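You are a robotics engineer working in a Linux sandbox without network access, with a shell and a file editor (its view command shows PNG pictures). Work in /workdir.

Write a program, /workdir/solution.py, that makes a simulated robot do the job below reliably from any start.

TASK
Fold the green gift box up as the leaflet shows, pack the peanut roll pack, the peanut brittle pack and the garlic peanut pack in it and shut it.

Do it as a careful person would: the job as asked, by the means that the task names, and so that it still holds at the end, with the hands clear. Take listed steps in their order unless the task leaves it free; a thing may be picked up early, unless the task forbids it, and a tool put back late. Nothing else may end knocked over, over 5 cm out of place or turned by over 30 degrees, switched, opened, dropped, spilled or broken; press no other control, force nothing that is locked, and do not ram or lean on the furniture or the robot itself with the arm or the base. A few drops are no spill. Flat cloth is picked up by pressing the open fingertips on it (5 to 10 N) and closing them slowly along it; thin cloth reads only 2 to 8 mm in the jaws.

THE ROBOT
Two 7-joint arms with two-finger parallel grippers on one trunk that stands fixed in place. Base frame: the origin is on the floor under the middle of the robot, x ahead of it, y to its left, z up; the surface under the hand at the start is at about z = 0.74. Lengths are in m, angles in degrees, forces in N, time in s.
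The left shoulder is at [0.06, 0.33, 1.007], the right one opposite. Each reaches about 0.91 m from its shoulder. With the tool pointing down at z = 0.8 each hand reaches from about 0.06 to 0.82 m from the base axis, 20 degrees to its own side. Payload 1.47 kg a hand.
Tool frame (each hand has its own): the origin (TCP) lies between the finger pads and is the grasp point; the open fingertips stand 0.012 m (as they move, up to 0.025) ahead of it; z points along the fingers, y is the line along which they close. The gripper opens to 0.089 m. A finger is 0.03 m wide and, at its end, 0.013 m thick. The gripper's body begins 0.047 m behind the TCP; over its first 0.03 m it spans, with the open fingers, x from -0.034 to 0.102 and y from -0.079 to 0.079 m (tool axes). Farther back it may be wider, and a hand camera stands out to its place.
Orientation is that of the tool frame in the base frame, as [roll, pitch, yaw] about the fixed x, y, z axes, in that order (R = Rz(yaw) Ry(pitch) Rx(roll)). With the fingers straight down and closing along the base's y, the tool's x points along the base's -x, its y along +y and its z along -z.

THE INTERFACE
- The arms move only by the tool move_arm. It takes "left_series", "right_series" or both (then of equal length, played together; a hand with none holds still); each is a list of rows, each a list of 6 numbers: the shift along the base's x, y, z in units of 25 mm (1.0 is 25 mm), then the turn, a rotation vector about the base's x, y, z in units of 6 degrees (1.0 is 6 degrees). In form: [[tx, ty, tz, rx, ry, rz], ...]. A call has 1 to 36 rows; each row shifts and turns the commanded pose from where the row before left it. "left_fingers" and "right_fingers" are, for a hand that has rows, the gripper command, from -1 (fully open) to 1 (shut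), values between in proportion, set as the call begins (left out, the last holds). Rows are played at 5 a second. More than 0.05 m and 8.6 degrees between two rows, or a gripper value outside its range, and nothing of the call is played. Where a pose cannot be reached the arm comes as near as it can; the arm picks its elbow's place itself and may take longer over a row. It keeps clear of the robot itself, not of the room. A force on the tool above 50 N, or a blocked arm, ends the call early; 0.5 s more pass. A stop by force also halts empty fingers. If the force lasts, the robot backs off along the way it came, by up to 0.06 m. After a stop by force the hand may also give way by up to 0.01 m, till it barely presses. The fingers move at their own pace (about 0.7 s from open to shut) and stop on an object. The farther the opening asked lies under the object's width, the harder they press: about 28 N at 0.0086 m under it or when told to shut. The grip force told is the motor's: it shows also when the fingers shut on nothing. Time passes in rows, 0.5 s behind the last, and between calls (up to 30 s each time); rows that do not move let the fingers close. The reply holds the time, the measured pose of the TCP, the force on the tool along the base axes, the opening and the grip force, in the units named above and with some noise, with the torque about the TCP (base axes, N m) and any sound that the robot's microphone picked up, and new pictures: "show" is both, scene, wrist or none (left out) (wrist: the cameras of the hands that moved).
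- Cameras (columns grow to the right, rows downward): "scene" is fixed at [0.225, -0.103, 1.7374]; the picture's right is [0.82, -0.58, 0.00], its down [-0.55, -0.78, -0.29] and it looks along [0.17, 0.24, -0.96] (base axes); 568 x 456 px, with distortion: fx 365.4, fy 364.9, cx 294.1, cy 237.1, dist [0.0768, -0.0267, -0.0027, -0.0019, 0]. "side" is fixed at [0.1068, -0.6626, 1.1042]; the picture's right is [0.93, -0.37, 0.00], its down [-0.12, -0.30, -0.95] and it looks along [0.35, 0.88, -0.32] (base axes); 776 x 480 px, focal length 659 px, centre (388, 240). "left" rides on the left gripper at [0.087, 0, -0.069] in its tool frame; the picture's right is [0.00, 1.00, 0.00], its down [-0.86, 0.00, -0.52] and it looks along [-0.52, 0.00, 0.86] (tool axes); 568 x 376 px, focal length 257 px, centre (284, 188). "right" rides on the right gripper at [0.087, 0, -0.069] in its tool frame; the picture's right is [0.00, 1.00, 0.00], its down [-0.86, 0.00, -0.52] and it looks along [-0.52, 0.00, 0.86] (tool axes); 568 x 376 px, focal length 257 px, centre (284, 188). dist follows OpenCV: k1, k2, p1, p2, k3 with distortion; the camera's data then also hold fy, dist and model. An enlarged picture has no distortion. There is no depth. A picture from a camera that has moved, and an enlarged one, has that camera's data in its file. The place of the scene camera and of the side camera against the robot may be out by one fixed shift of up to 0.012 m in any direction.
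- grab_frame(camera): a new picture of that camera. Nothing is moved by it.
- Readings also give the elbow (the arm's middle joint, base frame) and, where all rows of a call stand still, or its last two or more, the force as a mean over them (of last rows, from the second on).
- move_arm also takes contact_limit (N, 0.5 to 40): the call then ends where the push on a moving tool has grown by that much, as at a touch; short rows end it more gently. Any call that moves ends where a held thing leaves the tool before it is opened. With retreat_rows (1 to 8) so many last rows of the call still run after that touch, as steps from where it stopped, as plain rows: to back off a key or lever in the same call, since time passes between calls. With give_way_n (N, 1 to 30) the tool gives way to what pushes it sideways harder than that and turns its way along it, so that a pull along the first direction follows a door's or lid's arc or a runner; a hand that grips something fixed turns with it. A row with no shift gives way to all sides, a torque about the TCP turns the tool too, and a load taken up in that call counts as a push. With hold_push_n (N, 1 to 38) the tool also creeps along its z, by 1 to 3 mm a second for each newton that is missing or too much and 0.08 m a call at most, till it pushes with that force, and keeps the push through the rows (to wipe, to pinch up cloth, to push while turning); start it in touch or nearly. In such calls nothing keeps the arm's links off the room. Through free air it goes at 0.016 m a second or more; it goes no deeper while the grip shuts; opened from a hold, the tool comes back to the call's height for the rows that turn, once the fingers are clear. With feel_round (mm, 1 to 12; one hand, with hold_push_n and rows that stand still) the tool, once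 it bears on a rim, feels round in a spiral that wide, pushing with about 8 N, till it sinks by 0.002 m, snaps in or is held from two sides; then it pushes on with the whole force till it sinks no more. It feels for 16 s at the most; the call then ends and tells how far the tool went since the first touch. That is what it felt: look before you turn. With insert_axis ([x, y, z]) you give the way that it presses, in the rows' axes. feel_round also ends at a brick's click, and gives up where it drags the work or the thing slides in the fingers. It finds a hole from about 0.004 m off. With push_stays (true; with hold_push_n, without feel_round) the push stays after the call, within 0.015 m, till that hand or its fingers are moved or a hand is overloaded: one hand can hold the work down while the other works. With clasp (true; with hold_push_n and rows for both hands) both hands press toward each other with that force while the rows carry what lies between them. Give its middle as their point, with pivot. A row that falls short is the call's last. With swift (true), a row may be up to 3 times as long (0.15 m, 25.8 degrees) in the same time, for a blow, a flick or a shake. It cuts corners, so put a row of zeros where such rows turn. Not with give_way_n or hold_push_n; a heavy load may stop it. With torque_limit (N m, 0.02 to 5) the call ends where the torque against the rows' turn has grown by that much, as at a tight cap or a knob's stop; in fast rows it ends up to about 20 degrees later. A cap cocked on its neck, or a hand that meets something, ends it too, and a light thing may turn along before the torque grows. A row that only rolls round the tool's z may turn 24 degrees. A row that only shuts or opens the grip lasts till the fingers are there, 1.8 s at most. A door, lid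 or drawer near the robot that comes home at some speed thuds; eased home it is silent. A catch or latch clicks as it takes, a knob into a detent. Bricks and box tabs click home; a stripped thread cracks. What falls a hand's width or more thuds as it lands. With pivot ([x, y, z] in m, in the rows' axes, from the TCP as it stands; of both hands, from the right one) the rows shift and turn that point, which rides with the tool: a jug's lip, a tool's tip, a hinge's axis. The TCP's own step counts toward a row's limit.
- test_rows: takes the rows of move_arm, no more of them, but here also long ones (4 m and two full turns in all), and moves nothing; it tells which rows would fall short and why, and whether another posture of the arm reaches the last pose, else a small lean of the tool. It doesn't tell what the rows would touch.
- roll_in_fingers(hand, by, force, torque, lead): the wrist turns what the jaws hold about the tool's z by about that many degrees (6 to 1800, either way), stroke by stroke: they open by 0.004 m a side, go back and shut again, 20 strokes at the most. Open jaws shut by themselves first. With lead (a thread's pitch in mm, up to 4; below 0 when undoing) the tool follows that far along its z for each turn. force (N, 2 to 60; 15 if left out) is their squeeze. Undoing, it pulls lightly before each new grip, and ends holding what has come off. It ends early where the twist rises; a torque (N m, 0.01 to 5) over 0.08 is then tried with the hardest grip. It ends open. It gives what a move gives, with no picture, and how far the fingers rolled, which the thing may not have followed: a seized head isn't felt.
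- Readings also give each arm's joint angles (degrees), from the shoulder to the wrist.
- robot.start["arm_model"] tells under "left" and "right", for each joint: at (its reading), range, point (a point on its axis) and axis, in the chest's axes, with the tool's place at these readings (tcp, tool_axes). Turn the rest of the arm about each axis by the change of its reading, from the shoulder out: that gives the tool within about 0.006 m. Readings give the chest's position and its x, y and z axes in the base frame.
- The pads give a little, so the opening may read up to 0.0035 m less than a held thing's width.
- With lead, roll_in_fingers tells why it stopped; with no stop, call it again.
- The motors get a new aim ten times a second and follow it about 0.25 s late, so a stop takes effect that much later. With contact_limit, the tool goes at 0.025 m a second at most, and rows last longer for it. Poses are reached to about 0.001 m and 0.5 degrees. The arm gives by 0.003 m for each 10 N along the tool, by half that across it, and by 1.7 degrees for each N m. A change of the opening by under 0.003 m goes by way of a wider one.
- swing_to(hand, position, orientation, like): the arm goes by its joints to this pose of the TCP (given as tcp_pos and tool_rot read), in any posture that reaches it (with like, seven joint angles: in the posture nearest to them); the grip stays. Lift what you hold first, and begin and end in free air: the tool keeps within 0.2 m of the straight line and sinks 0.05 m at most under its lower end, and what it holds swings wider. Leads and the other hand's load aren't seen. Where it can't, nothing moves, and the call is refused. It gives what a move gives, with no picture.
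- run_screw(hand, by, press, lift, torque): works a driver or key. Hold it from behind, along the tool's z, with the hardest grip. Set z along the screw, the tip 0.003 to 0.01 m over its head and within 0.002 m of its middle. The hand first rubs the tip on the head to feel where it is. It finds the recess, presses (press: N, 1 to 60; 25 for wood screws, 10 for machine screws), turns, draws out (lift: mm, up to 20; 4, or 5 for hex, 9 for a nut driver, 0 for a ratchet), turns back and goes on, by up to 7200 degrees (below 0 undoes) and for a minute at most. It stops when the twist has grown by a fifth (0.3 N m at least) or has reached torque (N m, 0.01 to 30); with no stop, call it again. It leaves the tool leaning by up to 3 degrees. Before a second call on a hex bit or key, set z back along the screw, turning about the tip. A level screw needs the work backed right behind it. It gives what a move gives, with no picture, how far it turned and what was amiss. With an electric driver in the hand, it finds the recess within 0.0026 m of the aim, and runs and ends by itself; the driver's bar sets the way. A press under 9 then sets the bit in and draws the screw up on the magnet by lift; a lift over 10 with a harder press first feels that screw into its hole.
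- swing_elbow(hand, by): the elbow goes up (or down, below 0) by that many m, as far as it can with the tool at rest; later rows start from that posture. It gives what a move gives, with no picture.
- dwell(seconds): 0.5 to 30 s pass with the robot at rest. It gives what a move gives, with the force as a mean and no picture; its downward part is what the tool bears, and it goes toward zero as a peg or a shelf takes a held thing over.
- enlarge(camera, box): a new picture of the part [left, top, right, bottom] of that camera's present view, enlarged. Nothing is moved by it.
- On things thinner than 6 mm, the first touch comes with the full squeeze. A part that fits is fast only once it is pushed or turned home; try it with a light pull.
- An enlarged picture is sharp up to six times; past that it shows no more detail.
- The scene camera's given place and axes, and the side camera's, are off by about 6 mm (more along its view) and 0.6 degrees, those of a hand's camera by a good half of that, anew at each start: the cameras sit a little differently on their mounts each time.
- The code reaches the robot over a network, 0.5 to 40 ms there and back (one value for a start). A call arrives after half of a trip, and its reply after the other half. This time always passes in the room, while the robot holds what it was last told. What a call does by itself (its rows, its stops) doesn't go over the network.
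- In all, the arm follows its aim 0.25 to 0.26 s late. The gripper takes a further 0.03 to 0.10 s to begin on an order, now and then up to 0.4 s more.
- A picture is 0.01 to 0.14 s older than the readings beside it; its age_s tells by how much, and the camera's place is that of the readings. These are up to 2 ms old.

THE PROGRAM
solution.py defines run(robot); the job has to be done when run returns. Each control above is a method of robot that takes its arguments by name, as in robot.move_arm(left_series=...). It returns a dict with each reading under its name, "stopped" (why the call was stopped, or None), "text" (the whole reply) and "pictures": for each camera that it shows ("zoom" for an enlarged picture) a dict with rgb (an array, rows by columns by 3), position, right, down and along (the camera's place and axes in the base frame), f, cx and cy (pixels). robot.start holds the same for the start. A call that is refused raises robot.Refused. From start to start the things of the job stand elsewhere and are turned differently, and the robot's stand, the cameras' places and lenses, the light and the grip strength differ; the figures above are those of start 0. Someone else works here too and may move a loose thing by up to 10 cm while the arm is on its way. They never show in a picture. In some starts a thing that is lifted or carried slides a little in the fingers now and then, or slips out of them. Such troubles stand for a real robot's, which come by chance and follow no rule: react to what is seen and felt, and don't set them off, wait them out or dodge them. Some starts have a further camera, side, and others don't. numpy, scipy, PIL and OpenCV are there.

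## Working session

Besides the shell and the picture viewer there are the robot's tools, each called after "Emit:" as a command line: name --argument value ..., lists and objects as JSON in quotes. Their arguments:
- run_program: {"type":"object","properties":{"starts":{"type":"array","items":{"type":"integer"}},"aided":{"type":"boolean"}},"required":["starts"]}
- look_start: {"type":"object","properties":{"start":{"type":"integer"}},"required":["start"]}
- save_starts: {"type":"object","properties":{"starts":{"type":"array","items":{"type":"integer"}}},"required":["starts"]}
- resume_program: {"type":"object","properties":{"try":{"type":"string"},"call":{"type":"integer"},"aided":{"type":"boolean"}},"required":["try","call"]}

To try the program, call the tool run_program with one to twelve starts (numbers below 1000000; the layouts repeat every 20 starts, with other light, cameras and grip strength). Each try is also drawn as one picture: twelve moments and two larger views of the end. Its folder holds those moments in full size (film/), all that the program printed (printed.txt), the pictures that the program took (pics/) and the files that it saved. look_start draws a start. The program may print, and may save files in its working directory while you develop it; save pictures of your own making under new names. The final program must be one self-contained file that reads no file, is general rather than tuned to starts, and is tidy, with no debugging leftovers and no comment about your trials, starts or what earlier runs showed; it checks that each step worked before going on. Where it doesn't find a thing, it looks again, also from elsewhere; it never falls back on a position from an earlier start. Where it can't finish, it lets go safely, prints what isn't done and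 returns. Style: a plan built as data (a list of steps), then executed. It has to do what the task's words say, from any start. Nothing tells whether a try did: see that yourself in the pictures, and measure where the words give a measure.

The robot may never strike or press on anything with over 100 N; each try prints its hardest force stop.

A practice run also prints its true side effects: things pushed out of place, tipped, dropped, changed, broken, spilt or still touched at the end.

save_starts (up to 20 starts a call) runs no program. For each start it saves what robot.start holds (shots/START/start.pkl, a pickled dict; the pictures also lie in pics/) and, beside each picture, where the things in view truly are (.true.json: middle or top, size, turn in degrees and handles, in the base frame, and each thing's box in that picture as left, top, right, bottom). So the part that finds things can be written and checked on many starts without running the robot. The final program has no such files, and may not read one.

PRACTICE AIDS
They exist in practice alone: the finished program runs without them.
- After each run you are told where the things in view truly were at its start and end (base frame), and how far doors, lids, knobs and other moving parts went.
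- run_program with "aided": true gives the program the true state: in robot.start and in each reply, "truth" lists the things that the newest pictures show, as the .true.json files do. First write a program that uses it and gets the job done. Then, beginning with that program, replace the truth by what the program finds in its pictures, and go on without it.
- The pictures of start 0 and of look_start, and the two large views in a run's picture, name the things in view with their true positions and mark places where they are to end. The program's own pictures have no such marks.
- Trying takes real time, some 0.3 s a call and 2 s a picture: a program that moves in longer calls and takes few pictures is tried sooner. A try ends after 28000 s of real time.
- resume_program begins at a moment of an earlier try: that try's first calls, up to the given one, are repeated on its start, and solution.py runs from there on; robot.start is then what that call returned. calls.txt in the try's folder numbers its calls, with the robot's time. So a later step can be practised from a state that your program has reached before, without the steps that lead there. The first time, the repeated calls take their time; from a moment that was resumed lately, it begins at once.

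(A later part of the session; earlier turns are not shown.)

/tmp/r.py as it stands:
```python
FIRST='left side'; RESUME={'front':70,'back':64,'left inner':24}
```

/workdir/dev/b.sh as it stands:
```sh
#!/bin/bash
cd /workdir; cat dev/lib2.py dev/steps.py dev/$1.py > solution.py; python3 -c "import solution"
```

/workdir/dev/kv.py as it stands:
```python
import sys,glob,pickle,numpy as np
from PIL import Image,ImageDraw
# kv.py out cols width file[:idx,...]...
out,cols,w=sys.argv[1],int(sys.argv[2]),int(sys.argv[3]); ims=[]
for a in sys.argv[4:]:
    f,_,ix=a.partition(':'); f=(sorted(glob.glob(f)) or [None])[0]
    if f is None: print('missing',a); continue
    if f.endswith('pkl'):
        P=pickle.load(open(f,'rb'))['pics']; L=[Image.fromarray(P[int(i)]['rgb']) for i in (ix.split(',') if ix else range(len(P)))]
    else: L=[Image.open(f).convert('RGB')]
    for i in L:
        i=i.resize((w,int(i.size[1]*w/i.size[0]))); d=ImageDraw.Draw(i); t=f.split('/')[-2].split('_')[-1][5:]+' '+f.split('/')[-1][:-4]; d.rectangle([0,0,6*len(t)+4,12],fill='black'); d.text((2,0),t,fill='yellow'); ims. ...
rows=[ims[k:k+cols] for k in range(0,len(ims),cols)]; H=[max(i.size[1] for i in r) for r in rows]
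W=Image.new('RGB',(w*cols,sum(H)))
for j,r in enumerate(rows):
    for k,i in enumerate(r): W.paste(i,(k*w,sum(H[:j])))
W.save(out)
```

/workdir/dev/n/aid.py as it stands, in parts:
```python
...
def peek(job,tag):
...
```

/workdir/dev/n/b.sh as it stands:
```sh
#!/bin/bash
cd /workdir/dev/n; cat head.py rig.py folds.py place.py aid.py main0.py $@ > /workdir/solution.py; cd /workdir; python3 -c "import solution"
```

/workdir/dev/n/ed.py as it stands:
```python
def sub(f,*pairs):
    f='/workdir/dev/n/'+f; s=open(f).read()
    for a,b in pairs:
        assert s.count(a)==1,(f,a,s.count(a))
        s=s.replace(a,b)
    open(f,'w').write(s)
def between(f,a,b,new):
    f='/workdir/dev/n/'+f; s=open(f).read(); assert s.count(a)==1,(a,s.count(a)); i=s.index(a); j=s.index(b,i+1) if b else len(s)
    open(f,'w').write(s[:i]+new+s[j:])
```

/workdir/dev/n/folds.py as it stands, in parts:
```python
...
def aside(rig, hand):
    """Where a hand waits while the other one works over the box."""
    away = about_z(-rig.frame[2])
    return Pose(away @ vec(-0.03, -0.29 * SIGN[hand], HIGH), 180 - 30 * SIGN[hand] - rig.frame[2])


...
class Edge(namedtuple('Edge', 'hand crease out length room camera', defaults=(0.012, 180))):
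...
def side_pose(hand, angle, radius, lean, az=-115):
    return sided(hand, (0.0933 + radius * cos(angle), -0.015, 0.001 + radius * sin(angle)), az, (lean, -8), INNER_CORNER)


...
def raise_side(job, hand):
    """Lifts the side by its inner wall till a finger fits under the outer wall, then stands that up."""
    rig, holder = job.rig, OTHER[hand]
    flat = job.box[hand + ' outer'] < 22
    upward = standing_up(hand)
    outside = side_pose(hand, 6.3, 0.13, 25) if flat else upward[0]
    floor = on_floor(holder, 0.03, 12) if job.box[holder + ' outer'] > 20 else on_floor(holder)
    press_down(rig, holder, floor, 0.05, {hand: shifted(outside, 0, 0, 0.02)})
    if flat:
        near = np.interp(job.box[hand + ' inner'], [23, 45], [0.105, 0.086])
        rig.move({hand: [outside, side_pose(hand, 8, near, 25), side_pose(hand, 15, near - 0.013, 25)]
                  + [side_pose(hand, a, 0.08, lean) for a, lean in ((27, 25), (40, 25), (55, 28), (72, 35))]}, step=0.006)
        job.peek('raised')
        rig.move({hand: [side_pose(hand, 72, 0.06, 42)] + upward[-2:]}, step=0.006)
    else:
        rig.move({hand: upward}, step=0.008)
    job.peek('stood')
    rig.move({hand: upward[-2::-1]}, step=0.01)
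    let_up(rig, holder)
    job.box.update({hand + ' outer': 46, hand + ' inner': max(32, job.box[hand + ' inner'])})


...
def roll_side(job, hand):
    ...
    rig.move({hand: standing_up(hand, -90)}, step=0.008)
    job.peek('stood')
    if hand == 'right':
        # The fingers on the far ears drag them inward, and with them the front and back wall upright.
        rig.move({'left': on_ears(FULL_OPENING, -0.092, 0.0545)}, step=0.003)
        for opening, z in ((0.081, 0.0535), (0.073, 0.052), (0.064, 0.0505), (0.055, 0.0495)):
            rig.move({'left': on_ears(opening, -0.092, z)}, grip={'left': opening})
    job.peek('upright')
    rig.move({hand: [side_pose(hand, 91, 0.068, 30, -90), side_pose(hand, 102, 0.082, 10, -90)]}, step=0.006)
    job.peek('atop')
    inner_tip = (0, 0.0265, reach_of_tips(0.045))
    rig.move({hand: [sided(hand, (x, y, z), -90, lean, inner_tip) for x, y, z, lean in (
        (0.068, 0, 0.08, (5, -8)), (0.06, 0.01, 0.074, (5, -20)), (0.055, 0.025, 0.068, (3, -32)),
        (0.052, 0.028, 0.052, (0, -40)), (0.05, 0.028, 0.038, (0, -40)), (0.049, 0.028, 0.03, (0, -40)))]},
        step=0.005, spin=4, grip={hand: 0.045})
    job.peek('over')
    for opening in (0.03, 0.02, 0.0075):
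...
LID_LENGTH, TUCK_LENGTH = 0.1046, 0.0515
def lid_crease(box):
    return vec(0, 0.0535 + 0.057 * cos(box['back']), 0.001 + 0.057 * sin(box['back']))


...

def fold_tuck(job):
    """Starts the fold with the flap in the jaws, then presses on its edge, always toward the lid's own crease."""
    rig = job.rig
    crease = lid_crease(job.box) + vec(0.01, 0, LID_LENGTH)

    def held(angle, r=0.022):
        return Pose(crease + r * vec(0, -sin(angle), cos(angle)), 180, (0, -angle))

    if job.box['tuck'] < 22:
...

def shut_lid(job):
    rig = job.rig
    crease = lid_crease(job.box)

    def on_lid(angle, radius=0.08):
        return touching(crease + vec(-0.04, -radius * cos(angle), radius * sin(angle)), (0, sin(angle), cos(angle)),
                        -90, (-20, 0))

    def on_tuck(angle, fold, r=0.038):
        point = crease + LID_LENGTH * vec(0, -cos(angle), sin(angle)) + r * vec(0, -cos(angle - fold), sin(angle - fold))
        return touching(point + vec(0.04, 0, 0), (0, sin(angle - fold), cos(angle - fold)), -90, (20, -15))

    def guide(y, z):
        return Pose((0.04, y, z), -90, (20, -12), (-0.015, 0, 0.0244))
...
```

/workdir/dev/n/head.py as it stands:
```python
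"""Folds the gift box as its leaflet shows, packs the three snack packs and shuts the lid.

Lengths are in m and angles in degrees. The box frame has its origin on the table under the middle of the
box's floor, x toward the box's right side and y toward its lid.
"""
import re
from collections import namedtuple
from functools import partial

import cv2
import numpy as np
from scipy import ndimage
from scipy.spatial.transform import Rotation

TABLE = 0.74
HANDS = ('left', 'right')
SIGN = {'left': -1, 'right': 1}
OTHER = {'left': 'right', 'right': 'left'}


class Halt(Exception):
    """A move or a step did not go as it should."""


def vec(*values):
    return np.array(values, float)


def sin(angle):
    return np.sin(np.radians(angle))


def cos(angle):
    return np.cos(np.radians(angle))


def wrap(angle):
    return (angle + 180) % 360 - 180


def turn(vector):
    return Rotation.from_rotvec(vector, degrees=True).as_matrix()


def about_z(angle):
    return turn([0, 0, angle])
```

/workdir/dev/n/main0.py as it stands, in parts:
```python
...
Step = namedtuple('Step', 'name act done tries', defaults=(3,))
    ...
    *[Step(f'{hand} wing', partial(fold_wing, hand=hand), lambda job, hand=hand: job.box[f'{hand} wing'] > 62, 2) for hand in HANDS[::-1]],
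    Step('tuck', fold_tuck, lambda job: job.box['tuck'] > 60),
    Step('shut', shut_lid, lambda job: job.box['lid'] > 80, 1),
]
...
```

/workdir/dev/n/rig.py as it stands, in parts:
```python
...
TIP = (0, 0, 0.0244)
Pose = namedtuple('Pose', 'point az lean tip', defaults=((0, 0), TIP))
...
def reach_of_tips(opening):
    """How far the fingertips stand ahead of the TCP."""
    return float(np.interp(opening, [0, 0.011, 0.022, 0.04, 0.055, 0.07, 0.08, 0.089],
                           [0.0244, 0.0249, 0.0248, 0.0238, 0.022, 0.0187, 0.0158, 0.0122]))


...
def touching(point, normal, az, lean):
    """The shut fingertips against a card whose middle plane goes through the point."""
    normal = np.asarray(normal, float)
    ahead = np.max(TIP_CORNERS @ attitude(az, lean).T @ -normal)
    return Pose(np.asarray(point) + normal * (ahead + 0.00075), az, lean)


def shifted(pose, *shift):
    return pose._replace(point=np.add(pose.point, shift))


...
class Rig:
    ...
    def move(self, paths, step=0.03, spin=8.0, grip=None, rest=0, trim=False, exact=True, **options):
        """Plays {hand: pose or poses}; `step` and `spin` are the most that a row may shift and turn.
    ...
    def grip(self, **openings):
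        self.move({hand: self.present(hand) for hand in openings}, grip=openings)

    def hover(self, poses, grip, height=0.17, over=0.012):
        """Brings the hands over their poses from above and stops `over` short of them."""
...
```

Emit:
resume_program --try "048_start8" --call 184 --aided true

```text
start 8: the program ran to its end; ended at 433 s after 62 calls; force stops 0; side effects: none; picture: runs/050_start8/film.png
truly, at the start (base frame, m): green gift box middle [0.563, 0.14, 0.741], turned -26.0 degrees; peanut roll pack middle [0.61, -0.249, 0.754], turned 152.0 degrees; green gift box inside top [0.564, 0.144, 0.742], turned -26.0 degrees; peanut brittle pack middle [0.569, -0.32, 0.754], turned 149.0 degrees; garlic peanut pack middle [0.527, -0.391, 0.754], turned 146.0 degrees; green gift box left front ear middle [0.425, 0.118, 0.741], turned to -0.0 degrees (shut 90.0, open 0.0); green gift box left outer wall middle [0.453, 0.194, 0.741], turned to -0.0 degrees (shut 90.0, open 0.0); green gift box left wall top middle [0.426, 0.207, 0.741], turned to 0.0 degrees (shut 90.0, open 0.0); green gift box left inner wall middle [0.398, 0.221, 0.741], turned to 0.0 degrees (shut 90.0, open 0.0); green gift box front wall middle [0.527, 0.067, 0.741], turned to 0.0 degrees (shut 90.0, open 0.0); green gift box left back ear middle [0.496, 0.263, 0.741], turned to 0.0 degrees (shut 90.0, open 0.0); snack tray middle [0.569, -0.32, 0.746], turned 150.0 degrees; green gift box back wall middle [0.599, 0.214, 0.741], turned to -0.0 degrees (shut 90.0, open 0.0); green gift box left lid wing middle [0.54, 0.334, 0.741], turned to 0.0 degrees (shut 90.0, open 0.0); green gift box right front ear middle [0.63, 0.017, 0.741], turned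 to -0.0 degrees (shut 90.0, open 0.0); green gift box lid middle [0.635, 0.286, 0.741], turned to -0.0 degrees (shut 90.0, open 0.0)
truly, at the end (base frame, m): green gift box middle [0.547, 0.051, 0.741], turned -91.0 degrees; peanut roll pack middle [0.61, -0.249, 0.754], turned 152.0 degrees; green gift box inside top [0.551, 0.051, 0.742], turned -91.0 degrees; peanut brittle pack middle [0.569, -0.32, 0.754], turned 149.0 degrees; garlic peanut pack middle [0.527, -0.391, 0.754], turned 146.0 degrees; green gift box tuck flap middle [0.65, 0.05, 0.921], turned to 6.1 degrees (shut 90.0, open 0.0); green gift box left lid wing middle [0.632, 0.156, 0.847], turned to 0.1 degrees (shut 90.0, open 0.0); green gift box right lid wing middle [0.63, -0.056, 0.847], turned to 0.1 degrees (shut 90.0, open 0.0); green gift box left inner wall middle [0.548, 0.202, 0.784], turned to 13.8 degrees (shut 90.0, open 0.0); green gift box left front ear middle [0.507, 0.147, 0.774], turned to 76.2 degrees (shut 90.0, open 0.0); green gift box right front ear middle [0.505, -0.047, 0.773], turned to 73.5 degrees (shut 90.0, open 0.0); green gift box lid middle [0.631, 0.05, 0.846], turned to -0.5 degrees (shut 90.0, open 0.0); green gift box left back ear middle [0.587, 0.147, 0.773], turned to 74.8 degrees (shut 90.0, open 0.0); green gift box right back ear middle [0.585, -0.047, 0.773], turned to 74.3 degrees (shut 90.0, open 0.0); green gift box left wall top middle [0.548, 0.201, 0.753], turned to 64.8 degrees (shut 90.0, open 0.0); green gift box left outer wall middle [0.548, 0.172, 0.746], turned to 10.1 degrees (shut 90.0, open 0.0)
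truly, parts that move: green gift box left front ear turns from 90 (shut) to 0 (open) degrees: -0 at the start, -0 to 92 on the way, 76.2 at the end; green gift box left outer wall turns from 90 (shut) to 0 (open) degrees: -0 at the start, -0 to 56 on the way, 10.1 at the end; green gift box left wall top turns from 90 (shut) to 0 (open) degrees: 0 at the start, 0 to 130.3 on the way, 64.8 at the end; green gift box left inner wall turns from 90 (shut) to 0 (open) degrees: 0 at the start, -12.5 to 47.2 on the way, 13.8 at the end; green gift box front wall turns from 90 (shut) to 0 (open) degrees: 0 at the start, 0 to 72 on the way, 72 at the end; green gift box left back ear turns from 90 (shut) to 0 (open) degrees: 0 at the start, 0 to 91.2 on the way, 74.8 at the end; green gift box back wall turns from 90 (shut) to 0 (open) degrees: -0 at the start, -0 to 73.9 on the way, 73.9 at the end; green gift box left lid wing turns from 90 (shut) to 0 (open) degrees: 0 at the start, 0 to 0.1 on the way, 0.1 at the end
 > 8 resume back=66 LBE=75 LFE=76 LI=25 RBE=75 RFE=74 tuck=6 | off -0.1 0.2 yaw 0.0 | F [1 0 1] [-1  0  0]
 > 14 raised back=65 front=70 LBE=75 LFE=76 LI=47 LO=56 LT=10 RBE=75 RFE=74 | off -0.6 0.6 yaw 0.2 | F [-2 -1  2] [ 2 -3 10]
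 > 17 stood back=74 front=70 LBE=91 LFE=92 LI=-12 LO=30 LT=130 RBE=74 RFE=74 | off 9.9 4.2 yaw -0.5 | F [-12  -2  16] [3 0 9]
 > 26 left side back=74 LBE=75 LFE=76 LI=14 LO=14 LT=65 RBE=74 RFE=74 tuck=6 | off 9.5 3.2 yaw -1.0 | F [-1  0  0] [0 1 0]
 > 32 raised back=73 front=70 LBE=75 LFE=76 LI=17 LO=27 LT=76 RBE=74 RFE=74 | off -0.6 1.4 yaw 0.6 | F [ 0  0 -1] [ 3 -2 12]
 > 35 stood back=74 front=71 LBE=90 LFE=90 LI=33 LO=13 LT=114 RBE=74 RFE=74 | off -0.6 1.4 yaw 0.5 | F [-1  0  0] [ 2 -1 12]
 > 44 left side back=74 LBE=75 LFE=76 LI=14 LO=11 LT=65 RBE=74 RFE=74 tuck=6 | off -0.5 1.0 yaw 0.0 | F [0 0 0] [0 1 0]
 > 50 raised back=74 front=71 LBE=75 LFE=76 LI=18 LO=25 LT=78 RBE=74 RFE=74 | off -0.3 0.6 yaw 0.4 | F [-1  0  0] [ 1 -1 10]
 > 53 stood back=74 front=72 LBE=89 LFE=89 LI=34 LO=10 LT=115 RBE=74 RFE=74 | off -0.3 0.6 yaw 0.4 | F [-1 -1  0] [ 1 -1  9]
 > 62 left side back=74 LBE=75 LFE=76 LI=14 LO=10 LT=65 RBE=74 RFE=74 tuck=6 | off -0.5 -0.0 yaw 0.0 | F [0 0 1] [0 0 0]
GIVE UP left side 62
```

```bash
cd /workdir/dev/n; python3 - <<'EOF'
from ed import *
sub('folds.py',("rig.move({hand: [side_pose(hand, 72, 0.06, 42)] + upward[-2:]}, step=0.006)","rig.move({hand: [side_pose(hand, 57, 0.075, 42), side_pose(hand, 46, 0.064, 42)] + upward[2:]}, step=0.006)"))
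EOF
./b.sh /tmp/r.py
```

```text
(no output)
```

Emit:
resume_program --try "048_start8" --call 184 --aided true

```text
start 8: the program ran to its end; ended at 771 s after 310 calls; force stops 0; side effects: none; picture: runs/051_start8/film.png
truly, at the start (base frame, m): green gift box middle [0.563, 0.14, 0.741], turned -26.0 degrees; peanut roll pack middle [0.61, -0.249, 0.754], turned 152.0 degrees; green gift box inside top [0.564, 0.144, 0.742], turned -26.0 degrees; peanut brittle pack middle [0.569, -0.32, 0.754], turned 149.0 degrees; garlic peanut pack middle [0.527, -0.391, 0.754], turned 146.0 degrees; green gift box left front ear middle [0.425, 0.118, 0.741], turned to -0.0 degrees (shut 90.0, open 0.0); green gift box left outer wall middle [0.453, 0.194, 0.741], turned to -0.0 degrees (shut 90.0, open 0.0); green gift box left wall top middle [0.426, 0.207, 0.741], turned to 0.0 degrees (shut 90.0, open 0.0); green gift box left inner wall middle [0.398, 0.221, 0.741], turned to 0.0 degrees (shut 90.0, open 0.0); green gift box front wall middle [0.527, 0.067, 0.741], turned to 0.0 degrees (shut 90.0, open 0.0); green gift box left back ear middle [0.496, 0.263, 0.741], turned to 0.0 degrees (shut 90.0, open 0.0); snack tray middle [0.569, -0.32, 0.746], turned 150.0 degrees; green gift box back wall middle [0.599, 0.214, 0.741], turned to -0.0 degrees (shut 90.0, open 0.0); green gift box left lid wing middle [0.54, 0.334, 0.741], turned to 0.0 degrees (shut 90.0, open 0.0); green gift box right front ear middle [0.63, 0.017, 0.741], turned to -0.0 degrees (shut 90.0, open 0.0); green gift box lid middle [0.635, 0.286, 0.741], turned to -0.0 degrees (shut 90.0, open 0.0)
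truly, at the end (base frame, m): green gift box middle [0.511, 0.003, 0.741], turned -88.0 degrees; peanut roll pack middle [0.511, 0.038, 0.752], turned -177.0 degrees; green gift box inside top [0.515, 0.003, 0.742], turned -88.0 degrees; peanut brittle pack middle [0.503, -0.008, 0.752], turned -178.0 degrees; garlic peanut pack middle [0.503, -0.052, 0.752], turned -176.0 degrees; green gift box tuck flap middle [0.574, 0.006, 0.927], turned to 16.0 degrees (shut 90.0, open 0.0); green gift box left lid wing middle [0.55, 0.094, 0.853], turned to 78.2 degrees (shut 90.0, open 0.0); green gift box right lid wing middle [0.558, -0.085, 0.853], turned to 78.3 degrees (shut 90.0, open 0.0); green gift box left wall top middle [0.507, 0.094, 0.798], turned to 88.3 degrees (shut 90.0, open 0.0); green gift box right wall top middle [0.515, -0.088, 0.798], turned to 85.9 degrees (shut 90.0, open 0.0); green gift box lid middle [0.575, 0.006, 0.85], turned to 1.0 degrees (shut 90.0, open 0.0); green gift box right front ear middle [0.483, -0.09, 0.769], turned to 89.4 degrees (shut 90.0, open 0.0); green gift box left front ear middle [0.475, 0.092, 0.769], turned to 89.4 degrees (shut 90.0, open 0.0); green gift box left outer wall middle [0.507, 0.096, 0.77], turned to 89.5 degrees (shut 90.0, open 0.0); green gift box left inner wall middle [0.507, 0.091, 0.77], turned to 91.0 degrees (shut 90.0, open 0.0); green gift box right outer wall middle [0.515, -0.091, 0.77], turned to 89.5 degrees (shut 90.0, open 0.0)
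truly, parts that move: green gift box left front ear turns from 90 (shut) to 0 (open) degrees: -0 at the start, -0 to 149.9 on the way, 89.4 at the end; green gift box left outer wall turns from 90 (shut) to 0 (open) degrees: -0 at the start, -0 to 93.4 on the way, 89.5 at the end; green gift box left wall top turns from 90 (shut) to 0 (open) degrees: 0 at the start, 0 to 89.7 on the way, 88.3 at the end; green gift box left inner wall turns from 90 (shut) to 0 (open) degrees: 0 at the start, 0 to 138.8 on the way, 91 at the end; green gift box front wall turns from 90 (shut) to 0 (open) degrees: 0 at the start, 0 to 89.1 on the way, 86.8 at the end; green gift box left back ear turns from 90 (shut) to 0 (open) degrees: 0 at the start, 0 to 121 on the way, 89.4 at the end; green gift box back wall turns from 90 (shut) to 0 (open) degrees: -0 at the start, -0 to 83.9 on the way, 83.9 at the end; green gift box left lid wing turns from 90 (shut) to 0 (open) degrees: 0 at the start, -0.5 to 154.2 on the way, 78.2 at the end
73], 149.0, 0), ('peanut', [0.527, -0.391, 0.754], 146.0, 0)]
 > 192 above [ 0.4 -0.6 -0.3] 0.0396 [('roll', [0.53, 0.022, 0.752], -179.0, 0), ('brittle', [0.528, -0.021, 0.821], 180.0, 0), ('peanut', [0.527, -0.391, 0.754], 146.0, 0)]
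 > 195 seated [11.  -5.1 28.6] 0.0396 [('roll', [0.533, 0.038, 0.752], -178.0, 0), ('brittle', [0.53, -0.006, 0.767], 180.0, 1), ('peanut', [0.527, -0.391, 0.754], 146.0, 0)]
 > 203 brittle back=83 LFE=89 LI=91 LO=90 LT=88 RFE=89 RO=90 RT=86 tuck=6 | off -16.5 -1.0 yaw 2.4 | F [-1  1  0] [0 0 0]
 > 212 lifted [-0.7  0.2 -0.5] 0.0395 [('roll', [0.528, 0.039, 0.752], -176.0, 0), ('brittle', [0.526, -0.007, 0.752], -177.0, 0), ('peanut', [0.525, -0.392, 0.872], 146.0, 0)]
 > 214 above [ 1.  -0.5  0.9] 0.0395 [('roll', [0.528, 0.039, 0.752], -176.0, 0), ('brittle', [0.526, -0.007, 0.752], -177.0, 0), ('peanut', [0.526, -0.046, 0.821], -177.0, 0)]
 > 217 seated [ 8.4 -5.9 29.5] 0.0399 [('roll', [0.529, 0.042, 0.752], -176.0, 0), ('brittle', [0.527, -0.003, 0.752], -177.0, 0), ('peanut', [0.529, -0.041, 0.77], -177.0, 4)]
 > 225 garlic back=84 LFE=89 LI=91 LO=90 LT=88 RFE=89 RO=90 RT=86 tuck=6 | off 0.6 -2.4 yaw 0.3 | F [0 0 0] [0 0 0]
 > 233 wing back=84 LT=88 lid=5 RBE=89 RFE=89 RI=93 RO=90 RT=86 RW=153 | off -0.9 -2.9 yaw -0.7 | F [0 1 4] [ 0 -1  0]
 > 242 right wing back=85 LFE=89 LI=91 LO=90 LT=88 RFE=89 RO=90 RT=86 RW=78 | off -0.5 -2.6 yaw -0.9 | F [0 0 0] [0 0 0]
 > 250 wing back=84 LBE=89 LFE=89 LI=91 LO=90 LT=88 LW=154 lid=4 RT=86 RW=78 | off 1.2 -4.7 yaw 1.4 | F [-2  0  0] [1 0 4]
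 > 259 left wing back=85 LFE=89 LI=91 LO=90 LT=88 LW=78 RFE=89 RO=90 RT=86 RW=78 | off -0.5 -4.0 yaw 1.2 | F [0 0 0] [0 0 0]
 > 267 tuck turned back=84 front=87 LT=88 LW=78 lid=7 RBE=89 RI=93 RO=90 RT=86 RW=78 tuck=69 | off 0.2 1.2 yaw -0.6 | F [-1  1  1] [0 0 1]
 > 276 tuck back=84 LFE=89 LI=91 LO=90 LT=88 LW=78 RFE=89 RO=90 RT=86 RW=78 tuck=11 | off 1.7 -0.1 yaw 0.0 | F [0 0 0] [0 0 1]
 > 284 tuck turned back=84 front=87 LT=88 LW=78 lid=5 RBE=89 RI=93 RO=90 RT=86 RW=78 tuck=71 | off -0.3 -0.3 yaw -0.4 | F [ 0 -1 -1] [1 0 3]
 > 293 tuck back=85 LFE=89 LI=91 LO=90 LT=88 LW=78 RFE=89 RO=90 RT=86 RW=78 tuck=14 | off 0.9 -1.1 yaw 0.0 | F [-1  0  0] [ 0 -1  0]
 > 301 tuck turned back=84 front=87 LT=88 LW=78 lid=6 RBE=89 RI=93 RO=90 RT=86 RW=78 tuck=70 | off 0.4 -1.6 yaw -0.3 | F [0 0 1] [ 0 -1  1]
 > 310 tuck back=85 LFE=89 LI=91 LO=90 LT=88 LW=78 RFE=89 RO=90 RT=86 RW=78 tuck=16 | off -1.1 -1.9 yaw -0.6 | F [-1  0 -1] [ 0 -1  0]
GIVE UP tuck 310
```

```bash
cd /workdir; cut -c1-200 runs/051_start8/printed.txt | head -48; ls runs/051_start8 | tr '\n' ' '
```

```text
 > 8 resume back=66 LBE=75 LFE=76 LI=25 RBE=75 RFE=74 tuck=6 | off -0.1 0.2 yaw 0.0 | F [1 0 1] [-1  0  0]
 > 14 raised back=65 front=70 LBE=75 LFE=76 LI=48 LO=56 LT=10 RBE=75 RFE=74 | off -0.4 0.2 yaw 0.0 | F [-2 -1  1] [ 3 -3 10]
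 > 17 stood back=65 front=70 LBE=92 LFE=93 LI=26 LO=91 RBE=75 RFE=74 | off -0.4 0.4 yaw 0.2 | F [-1 -1 -1] [ 1 -3  8]
 > 26 left side back=66 LBE=75 LFE=76 LI=26 LO=43 RBE=75 RFE=74 tuck=6 | off -0.5 0.0 yaw 0.0 | F [-1  0  0] [0 1 0]
  . 38 arc60 LBE=94 LFE=95 LI=38 LO=92 LT=6 RBE=75 RFE=74 RI=51 RO=5 RT=14 | F [-2.1  1.1  4.1] [ 0.9  0.5 -0.1] [-121.6    1.1    1.4] [178.    2.7  43.1]
 > 47 right flap back=65 LBE=75 LFE=76 LI=26 LO=52 RBE=75 RFE=74 tuck=6 | off 3.0 -0.5 yaw 0.0 | F [0 0 0] [0 0 0]
 > 53 raised back=65 front=69 LBE=75 LFE=76 LO=52 RBE=75 RFE=75 RI=42 RO=57 RT=12 | off -0.2 0.3 yaw 0.0 | F [-2 -4 16] [2 0 2]
 > 56 stood back=65 front=68 LBE=75 LFE=76 LO=52 RBE=89 RFE=89 RI=22 RO=88 RT=3 | off -0.2 0.3 yaw 0.0 | F [-2 -4 15] [ 0  0 -1]
 > 66 right side back=65 LFE=76 LI=26 LO=51 RFE=74 RI=22 RO=41 RT=3 tuck=6 | off -0.1 0.5 yaw 0.0 | F [0 0 0] [ 1 -1 -1]
 > 73 stood back=64 LBE=74 LFE=76 LI=26 LO=51 RBE=89 RFE=89 RI=22 RO=89 RT=3 | off 0.0 0.0 yaw 0.0 z 1 tilt 1 | F [-2 -1  5] [1 0 0]
 > 80 upright back=81 LBE=88 LFE=91 LI=26 LO=51 RBE=89 RFE=90 RI=22 RO=89 RT=3 | off -0.0 -0.3 yaw -0.3 z 1 tilt 1 | F [0 1 7] [ 1 -1  0]
 > 83 atop back=83 LBE=105 LFE=110 LI=26 LO=51 RBE=91 RFE=90 RI=22 RO=91 RT=9 | off -6.0 0.7 yaw -0.3 z 8 tilt 5 | F [-1  0  8] [ 5 -1  1]
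 > 86 over back=83 LBE=121 LFE=124 LI=26 LO=51 RBE=89 RFE=89 RI=66 RO=89 RT=87 | off -16.3 5.0 yaw 1.2 | F [0 0 5] [-1  1  0]
 > 92 pinched back=82 LBE=81 LFE=87 LI=26 LO=51 RBE=90 RFE=90 RI=102 RO=90 RT=77 | off -1.3 6.0 yaw -0.6 | F [1 1 2] [0 0 1]
   !! 94 heard: click, click
 > 96 pressed back=83 LBE=81 LFE=86 LI=26 LO=48 RBE=90 RFE=90 RI=93 RO=90 RT=88 | off -1.3 6.0 yaw -0.6 | F [0 0 2] [ 3 -4 16]
 > 109 right roll back=83 LFE=86 LI=26 RFE=90 RI=93 RO=90 RT=86 tuck=6 | off -1.1 6.3 yaw -1.0 | F [-1 -1  1] [0 0 0]
   carry None [  0.53  -0.03 -90.  ]
 > 122 place B2 back=84 LI=26 RBE=89 RFE=89 RI=93 RO=90 RT=86 tuck=6 | off -0.1 -2.0 yaw 0.0 | F [0 0 0] [ 1  1 -1]
 > 129 stood back=84 LBE=90 LFE=90 LI=26 LO=90 RBE=90 RFE=90 RI=93 RO=90 RT=87 | off 0.5 -0.0 yaw 0.0 | F [0 0 0] [1 0 0]
 > 131 upright back=84 LBE=90 LFE=90 LI=26 LO=90 RBE=90 RFE=90 RI=93 RO=90 RT=87 | off 0.5 -0.0 yaw 0.0 | F [0 0 0] [1 0 0]
 > 134 atop back=84 LBE=118 LFE=150 LI=26 LO=93 LT=11 RBE=90 RFE=90 RI=93 RO=90 RT=87 | off 2.1 1.0 yaw 0.0 z 8 tilt 5 | F [-8  0 -1] [ 8 -1  3]
 > 137 over back=84 LBE=89 LFE=89 LI=127 LO=88 LT=10 RBE=89 RFE=90 RI=93 RO=90 RT=87 | off 0.5 -0.0 yaw 0.0 | F [0 0 0] [0 0 0]
 > 142 pinched back=84 LBE=90 LFE=90 LI=127 LO=90 LT=50 RBE=89 RFE=89 RI=93 RO=90 RT=87 | off -0.5 0.0 yaw 0.0 z 1 tilt 0 | F [2 0 0] [-1  0  0]
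   !! 144 heard: click, click
 > 147 pressed back=84 LBE=89 LFE=90 LI=91 LO=90 LT=90 RBE=89 RFE=90 RI=93 RO=90 RT=87 | off 0.5 -0.0 yaw 0.0 | F [-2 -5 17] [ 0 -1 -1]
 > 159 left roll back=84 LFE=89 LT=88 RBE=89 RFE=89 RI=93 RO=90 RT=87 tuck=6 | off 0.0 0.0 yaw 0.0 | F [0 1 0] [ 1  0 -1]
 > 168 lifted [-0.3 -0.3 -0.7] 0.0388 [('roll', [0.609, -0.249, 0.872], 152.0, 0), ('brittle', [0.569, -0.32, 0.754], 149.0, 0), ('peanut', [0.527, -0.391, 0.754], 146.0, 0)]
 > 170 above [-0.  -0.1 -0.9] 0.0388 [('roll', [0.532, 0.017, 0.821], -180.0, 0), ('brittle', [0.569, -0.32, 0.754], 149.0, 0), ('peanut', [0.527, -0.391, 0.754], 146.0, 0)]
 > 173 seated [ 1.6 -3.1 11.4] 0.0396 [('roll', [0.53, 0.023, 0.757], -180.0, 1), ('brittle', [0.569, -0.32, 0.754], 149.0, 0), ('peanut', [0.527, -0.391, 0.754], 146.0, 0)]
 > 181 roll back=84 LFE=89 LT=88 RBE=89 RFE=89 RI=93 RO=90 RT=86 tuck=6 | off -18.0 -4.0 yaw 0.0 | F [0 1 0] [0 1 0]
 > 190 lifted [ 0.8  0.1 -1. ] 0.0396 [('roll', [0.53, 0.022, 0.752], -179.0, 0), ('brittle', [0.57, -0.32, 0.873], 149.0, 0), ('peanut', [0.527, -0.391, 0.754], 146.0, 0)]
 > 192 above [ 0.4 -0.6 -0.3] 0.0396 [('roll', [0.53, 0.022, 0.752], -179.0, 0), ('brittle', [0.528, -0.021, 0.821], 180.0, 0), ('peanut', [0.527, -0.391, 0.754], 146.0, 0)]
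 > 195 seated [11.  -5.1 28.6] 0.0396 [('roll', [0.533, 0.038, 0.752], -178.0, 0), ('brittle', [0.53, -0.006, 0.767], 180.0, 1), ('peanut', [0.527, -0.391, 0.754], 146.0, 0)]
 > 203 brittle back=83 LFE=89 LI=91 LO=90 LT=88 RFE=89 RO=90 RT=86 tuck=6 | off -16.5 -1.0 yaw 2.4 | F [-1  1  0] [0 0 0]
 > 212 lifted [-0.7  0.2 -0.5] 0.0395 [('roll', [0.528, 0.039, 0.752], -176.0, 0), ('brittle', [0.526, -0.007, 0.752], -177.0, 0), ('peanut', [0.525, -0.392, 0.872], 146.0, 0)]
 > 214 above [ 1.  -0.5  0.9] 0.0395 [('roll', [0.528, 0.039, 0.752], -176.0, 0), ('brittle', [0.526, -0.007, 0.752], -177.0, 0), ('peanut', [0.526, -0.046, 0.821], -177.0, 0)]
 > 217 seated [ 8.4 -5.9 29.5] 0.0399 [('roll', [0.529, 0.042, 0.752], -176.0, 0), ('brittle', [0.527, -0.003, 0.752], -177.0, 0), ('peanut', [0.529, -0.041, 0.77], -177.0, 4)]
 > 225 garlic back=84 LFE=89 LI=91 LO=90 LT=88 RFE=89 RO=90 RT=86 tuck=6 | off 0.6 -2.4 yaw 0.3 | F [0 0 0] [0 0 0]
 > 233 wing back=84 LT=88 lid=5 RBE=89 RFE=89 RI=93 RO=90 RT=86 RW=153 | off -0.9 -2.9 yaw -0.7 | F [0 1 4] [ 0 -1  0]
 > 242 right wing back=85 LFE=89 LI=91 LO=90 LT=88 RFE=89 RO=90 RT=86 RW=78 | off -0.5 -2.6 yaw -0.9 | F [0 0 0] [0 0 0]
 > 250 wing back=84 LBE=89 LFE=89 LI=91 LO=90 LT=88 LW=154 lid=4 RT=86 RW=78 | off 1.2 -4.7 yaw 1.4 | F [-2  0  0] [1 0 4]
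 > 259 left wing back=85 LFE=89 LI=91 LO=90 LT=88 LW=78 RFE=89 RO=90 RT=86 RW=78 | off -0.5 -4.0 yaw 1.2 | F [0 0 0] [0 0 0]
 > 267 tuck turned back=84 front=87 LT=88 LW=78 lid=7 RBE=89 RI=93 RO=90 RT=86 RW=78 tuck=69 | off 0.2 1.2 yaw -0.6 | F [-1  1  1] [0 0 1]
 > 276 tuck back=84 LFE=89 LI=91 LO=90 LT=88 LW=78 RFE=89 RO=90 RT=86 RW=78 tuck=11 | off 1.7 -0.1 yaw 0.0 | F [0 0 0] [0 0 1]
 > 284 tuck turned back=84 front=87 LT=88 LW=78 lid=5 RBE=89 RI=93 RO=90 RT=86 RW=78 tuck=71 | off -0.3 -0.3 yaw -0.4 | F [ 0 -1 -1] [1 0 3]
 > 293 tuck back=85 LFE=89 LI=91 LO=90 LT=88 LW=78 RFE=89 RO=90 RT=86 RW=78 tuck=14 | off 0.9 -1.1 yaw 0.0 | F [-1  0  0] [ 0 -1  0]
 > 301 tuck turned back=84 front=87 LT=88 LW=78 lid=6 RBE=89 RI=93 RO=90 RT=86 RW=78 tuck=70 | off 0.4 -1.6 yaw -0.3 | F [0 0 1] [ 0 -1  1]
calls.txt film film.png k008_resume.pkl k026_left_side.pkl k047_right_flap.pkl k066_right_side.pkl k109_right_roll.pkl k122_place_B2.pkl k159_left_roll.pkl k162_tray.pkl k168_lifted.pkl k170_above.pkl k173_seated.pkl k181_roll.pkl k184_tray.pkl k190_lifted.pkl k192_above.pkl k195_seated.pkl k203_brittle.pkl k206_tray.pkl k212_lifted.pkl k214_above.pkl k217_seated.pkl k225_garlic.pkl k242_right_wing.pkl k259_left_wing.pkl k276_tuck.pkl k293_tuck.pkl k310_tuck.pkl p013_raised.jpg p016_stood.jpg p038_arc60.jpg p052_raised.jpg p055_stood.jpg p072_stood.jpg p079_upright.jpg p082_atop.jpg p085_over.jpg p091_pinched.jpg p095_pressed.jpg p128_stood.jpg p130_upright.jpg p133_atop.jpg p136_over.jpg p141_pinched.jpg p146_pressed.jpg p232_wing.jpg p249_wing.jpg p266_tuck_turned.jpg p283_tuck_turned.jpg p300_tuck_turned.jpg pics printed.txt s013_raised.jpg s016_stood.jpg s052_raised.jpg s055_stood.jpg s072_stood.jpg s079_upright.jpg s082_atop.jpg s085_over.jpg s091_pinched.jpg s095_pressed.jpg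 s128_stood.jpg s130_upright.jpg s133_atop.jpg s136_over.jpg s141_pinched.jpg s146_pressed.jpg s232_wing.jpg s249_wing.jpg s266_tuck_turned.jpg s283_tuck_turned.jpg s300_tuck_turned.jpg solution.py 
```

```bash
cd /workdir; R=runs/051_start8; python3 dev/kv.py v/m.png 4 480 $R/s082_atop.jpg $R/p133_atop.jpg $R/s133_atop.jpg $R/s136_over.jpg $R/k173_seated.pkl:0 $R/k195_seated.pkl:0 $R/k217_seated.pkl:0 $R/k225_garlic.pkl:2 $R/s232_wing.jpg $R/s266_tuck_turned.jpg $R/k276_tuck.pkl:2 $R/k276_tuck.pkl:1
```

```text
(no output)
```

View /workdir/v/m.png

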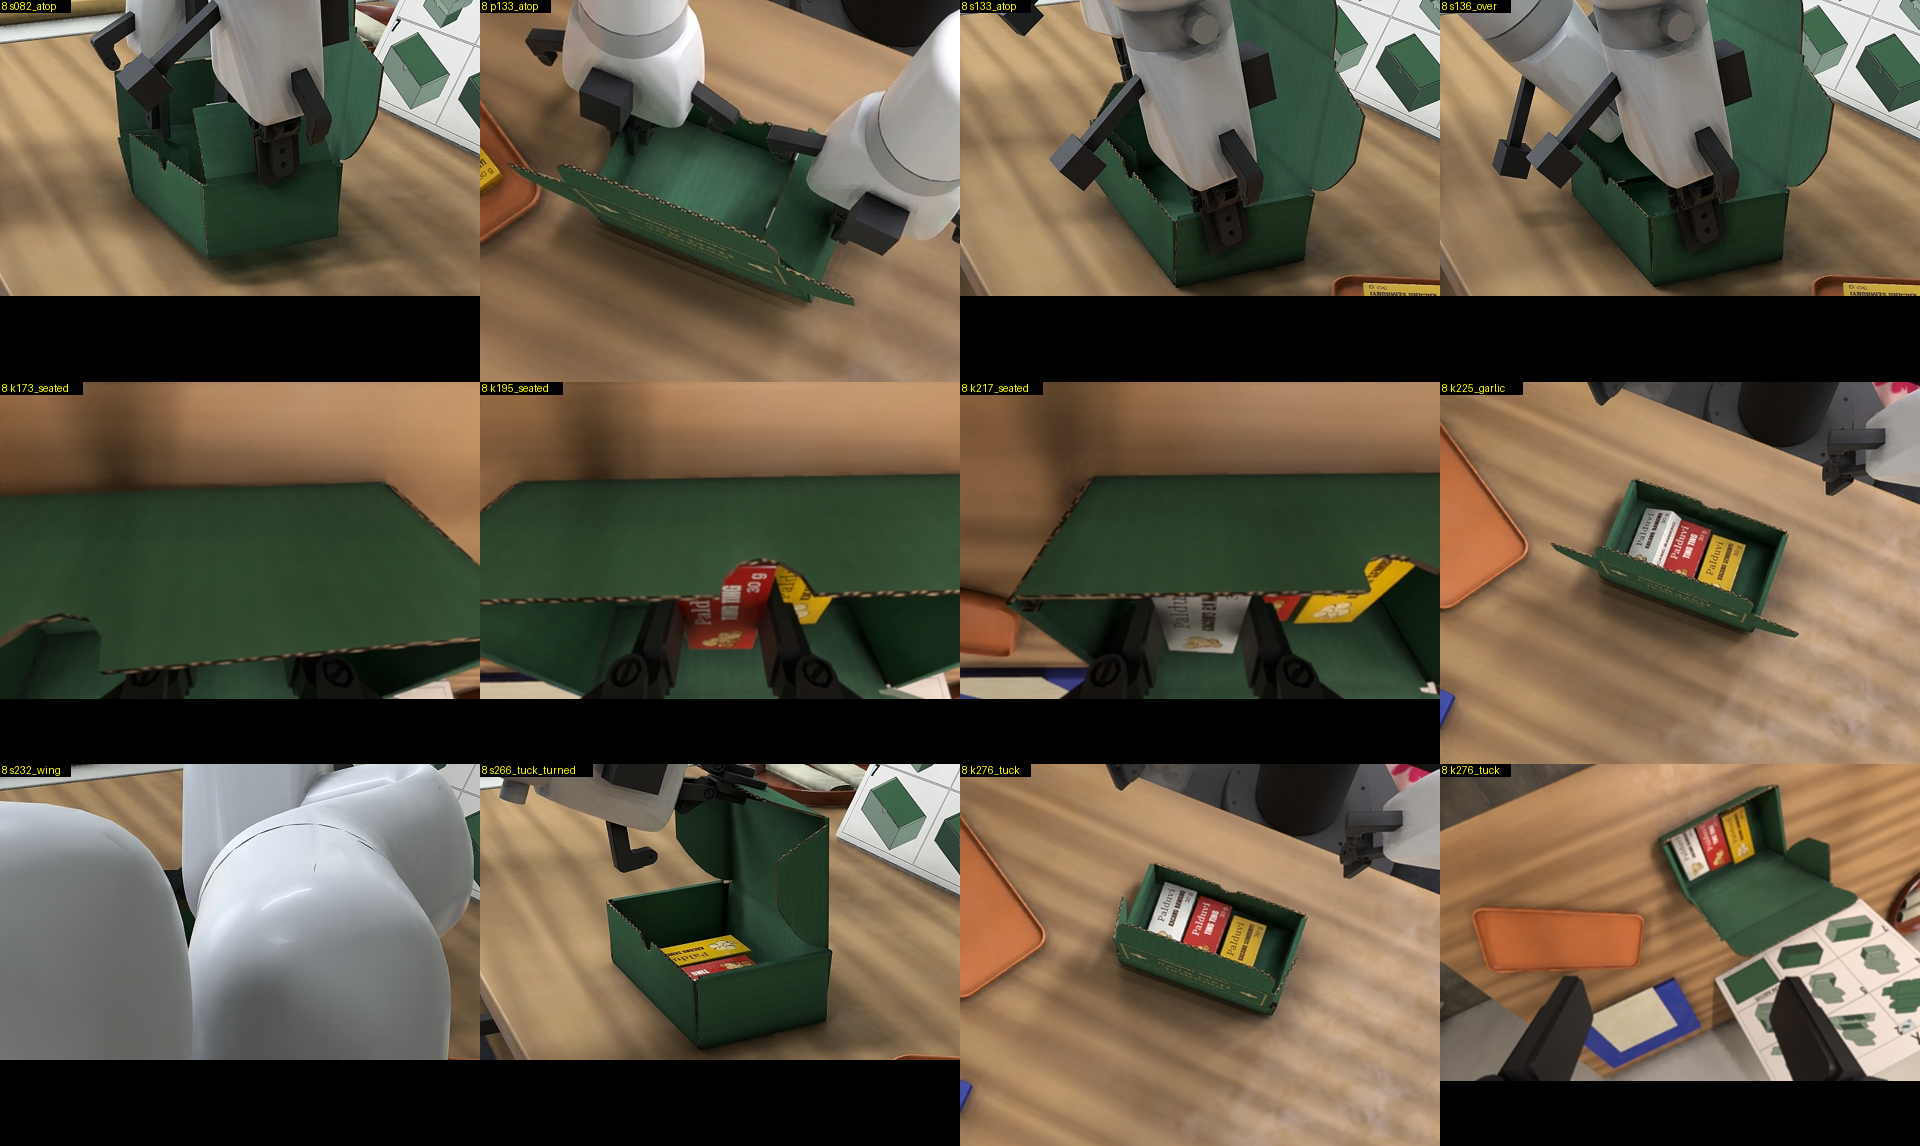

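```bash
cd /workdir/dev/n; cat > /tmp/e1.py <<'EOF'
from ed import *
sub('folds.py',("[side_pose(hand, 91, 0.068, 30, -90), side_pose(hand, 102, 0.082, 10, -90)]",
 "[side_pose(hand, 85, 0.055, 40, -90), side_pose(hand, 87, 0.078, 25, -90), side_pose(hand, 102, 0.084, 10, -90)]"))
between('folds.py','def fold_tuck','def shut_lid','''def on_tuck(box, lean, tilt=0, r=0.022):
    """The jaws on the tuck flap, while the lid is tilted back by `tilt`."""
    crease = lid_crease(box) + LID_LENGTH * vec(0.1, sin(tilt), cos(tilt))
    return Pose(crease + r * vec(0, -sin(lean), cos(lean)), 180, (0, -lean))


def fold_tuck(job):
    """Takes the flap in the jaws and turns it past square."""
    rig, box = job.rig, job.box
    tilt = 90 - box['back'] - box['lid']
    start = max(0, box['tuck'] - tilt)
    rig.hover({'right': on_tuck(box, start, tilt, 0.075), 'left': aside(rig, 'left')}, {'right': 0.06}, height=0.26, over=0.005)
    rig.move({'right': on_tuck(box, start, tilt)}, step=0.012)
    rig.grip(right=0)
    rig.move({'right': [on_tuck(box, lean, np.interp(lean, [50, 95], [tilt, 20])) for lean in (20, 35, 50, 65, 80, 95)
                        if lean > start]}, spin=5)
    job.peek('tuck turned')
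    rig.move({'right': [on_tuck(box, lean, np.interp(lean, [65, 95], [tilt, 20])) for lean in (80, 65, 55)]}, spin=5)
    rig.grip(right=0.04)
    rig.move({'right': on_tuck(box, 50, tilt, 0.09)}, step=0.015)
    box['tuck'] = 58


''')
sub('folds.py',("""    def on_tuck(angle, fold, r=0.038):
        point = crease + LID_LENGTH * vec(0, -cos(angle), sin(angle)) + r * vec(0, -cos(angle - fold), sin(angle - fold))
        return touching(point + vec(0.04, 0, 0), (0, sin(angle - fold), cos(angle - fold)), -90, (20, -15))

""",""))
sub('main0.py',("job.box['tuck'] > 60),\n    Step('shut'","job.box['tuck'] > 45),\n    Step('shut'"))
EOF
PYTHONPATH=. python3 /tmp/e1.py; sed -n '/^def shut_lid/,$p' folds.py
```

```text
def shut_lid(job):
    rig = job.rig
    crease = lid_crease(job.box)

    def on_lid(angle, radius=0.08):
        return touching(crease + vec(-0.04, -radius * cos(angle), radius * sin(angle)), (0, sin(angle), cos(angle)),
                        -90, (-20, 0))

    def guide(y, z):
        return Pose((0.04, y, z), -90, (20, -12), (-0.015, 0, 0.0244))

    rig.hover({'left': shifted(on_lid(100), 0, 0.012, 0), 'right': Pose((0.06, -0.11, 0.03), -90, (20, -35))},
              dict.fromkeys(HANDS, 0), height=0.23)
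    rig.move({'right': touching((0.06, -0.0535 - 0.02 * cos(job.box['front']), 0.02), (0, -1, 0), -90, (20, -35))}, step=0.01)
    for angles in ((100, 90, 80, 70), (62, 55), (48, 42)):
        rig.move({'left': [on_lid(a) for a in angles]}, step=0.006)
        job.peek('lid')
    rig.move({'right': [Pose((0.06, -0.11, 0.04), -90, (20, -30)), guide(-0.095, 0.075)]}, step=0.015)
    rig.move({'left': on_lid(36), 'right': guide(-0.07, 0.07)}, step=0.005)
    job.peek('guide')
    rig.move({'left': on_lid(33), 'right': guide(-0.047, 0.068)}, step=0.004)
    job.peek('guide')
    rig.move({'left': [on_lid(a) for a in (26, 18)]}, step=0.004)
    job.peek('tuck in')
    rig.move({'right': [guide(-0.08, 0.075), guide(-0.1, 0.13)]}, step=0.012)
    for angles in ((12, 6), (0,), (-3,), (-6,)):
        rig.move({'left': [on_lid(a) for a in angles]}, step=0.004, rest=2)
        job.peek('home')
    rig.move({'left': shifted(on_lid(0), 0, 0, 0.03)}, step=0.004)
    job.box.update({'lid': 90, 'tuck': 88, 'left wing': 88, 'right wing': 88})
```

```bash
cd /workdir/dev/n; cat > /tmp/e1.py <<'EOF'
from ed import *
between('folds.py','def shut_lid',None,'''def shut_lid(job):
    """The left hand brings the lid down; the right one first keeps the box from sliding, then leads the flap in."""
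    rig, box = job.rig, job.box
    crease = lid_crease(box)

    def on_lid(angle, radius=0.08):
        return touching(crease + vec(-0.025, -radius * cos(angle), radius * sin(angle)), (0, sin(angle), cos(angle)),
                        -90, (-28, 0))

    def on_flap(angle, fold):
        point = crease + vec(0.025, -LID_LENGTH * cos(angle), LID_LENGTH * sin(angle))
        return touching(point + 0.038 * vec(0, -cos(angle - fold), sin(angle - fold)),
                        (0, sin(angle - fold), cos(angle - fold)), -90, (28, -12))

    def guide(y, z):
        return Pose((0.025, y, z), -90, (28, -12), (-0.015, 0, TIP[2]))

    start = 180 - box['back'] - box['lid']
    stop = Pose((0.005, -0.0555 - 0.05 * cos(box['front']), 0.049), -90, (0, -35), (-0.015, 0, reach_of_tips(0.08)))
    rig.hover({'left': shifted(on_lid(start + 4), 0, 0.012, 0), 'right': shifted(stop, 0, -0.02, 0)},
              {'left': 0, 'right': 0.08}, height=0.24)
    rig.move({'right': stop}, step=0.01)
    for angles in ((100, 90, 80, 70), (62, 55), (48, 40)):
        rig.move({'left': [on_lid(a) for a in angles if a < start + 5] or [on_lid(start)]}, step=0.006)
        job.peek('lid')
    first = on_flap(36, box['tuck'] - 15)
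    rig.move({'right': [shifted(stop, 0.02, -0.045, 0.02), shifted(first, 0, -0.045, 0.01), first], 'left': on_lid(36)},
             step=0.015, grip={'right': 0})
    rig.move({'right': [on_flap(36, fold) for fold in (60, 75, 88, 101) if fold > box['tuck'] - 10]}, step=0.005)
    job.peek('guide')
    rig.move({'left': on_lid(31), 'right': guide(-0.044, 0.072)}, step=0.004)
    job.peek('guide')
    rig.move({'left': [on_lid(a) for a in (25, 19)]}, step=0.004)
    job.peek('tuck in')
    rig.move({'right': [guide(-0.07, 0.075), guide(-0.09, 0.13)]}, step=0.012)
    for angles in ((12, 6), (0,), (-3,), (-6,)):
        rig.move({'left': [on_lid(a) for a in angles]}, step=0.004, rest=2)
        job.peek('home')
    rig.move({'left': shifted(on_lid(0), 0, 0, 0.03)}, step=0.004)
    job.peek('let go')
    box.update({'lid': 90, 'tuck': 88, 'left wing': 88, 'right wing': 88})
''')
EOF
PYTHONPATH=. python3 /tmp/e1.py; cat > /tmp/r.py <<'EOF'
FIRST='tuck'; RESUME={'front':87,'back':85,'left outer':90,'right outer':90}
EOF
./b.sh /tmp/r.py; head -3 /workdir/runs/051_start8/calls.txt; grep -c . /workdir/runs/051_start8/calls.txt;  sed -n '438,446p' /workdir/runs/051_start8/calls.txt
```

```text
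1 3.7 s swing_to
2 7.5 s swing_to
3 7.5 s grab_frame
494
438 701.8 s move_arm
439 704.3 s move_arm
440 704.4 s grab_frame
441 704.4 s grab_frame
442 704.4 s enlarge
443 704.5 s grab_frame
444 707.3 s move_arm
445 708.4 s move_arm
446 709.7 s move_arm
```

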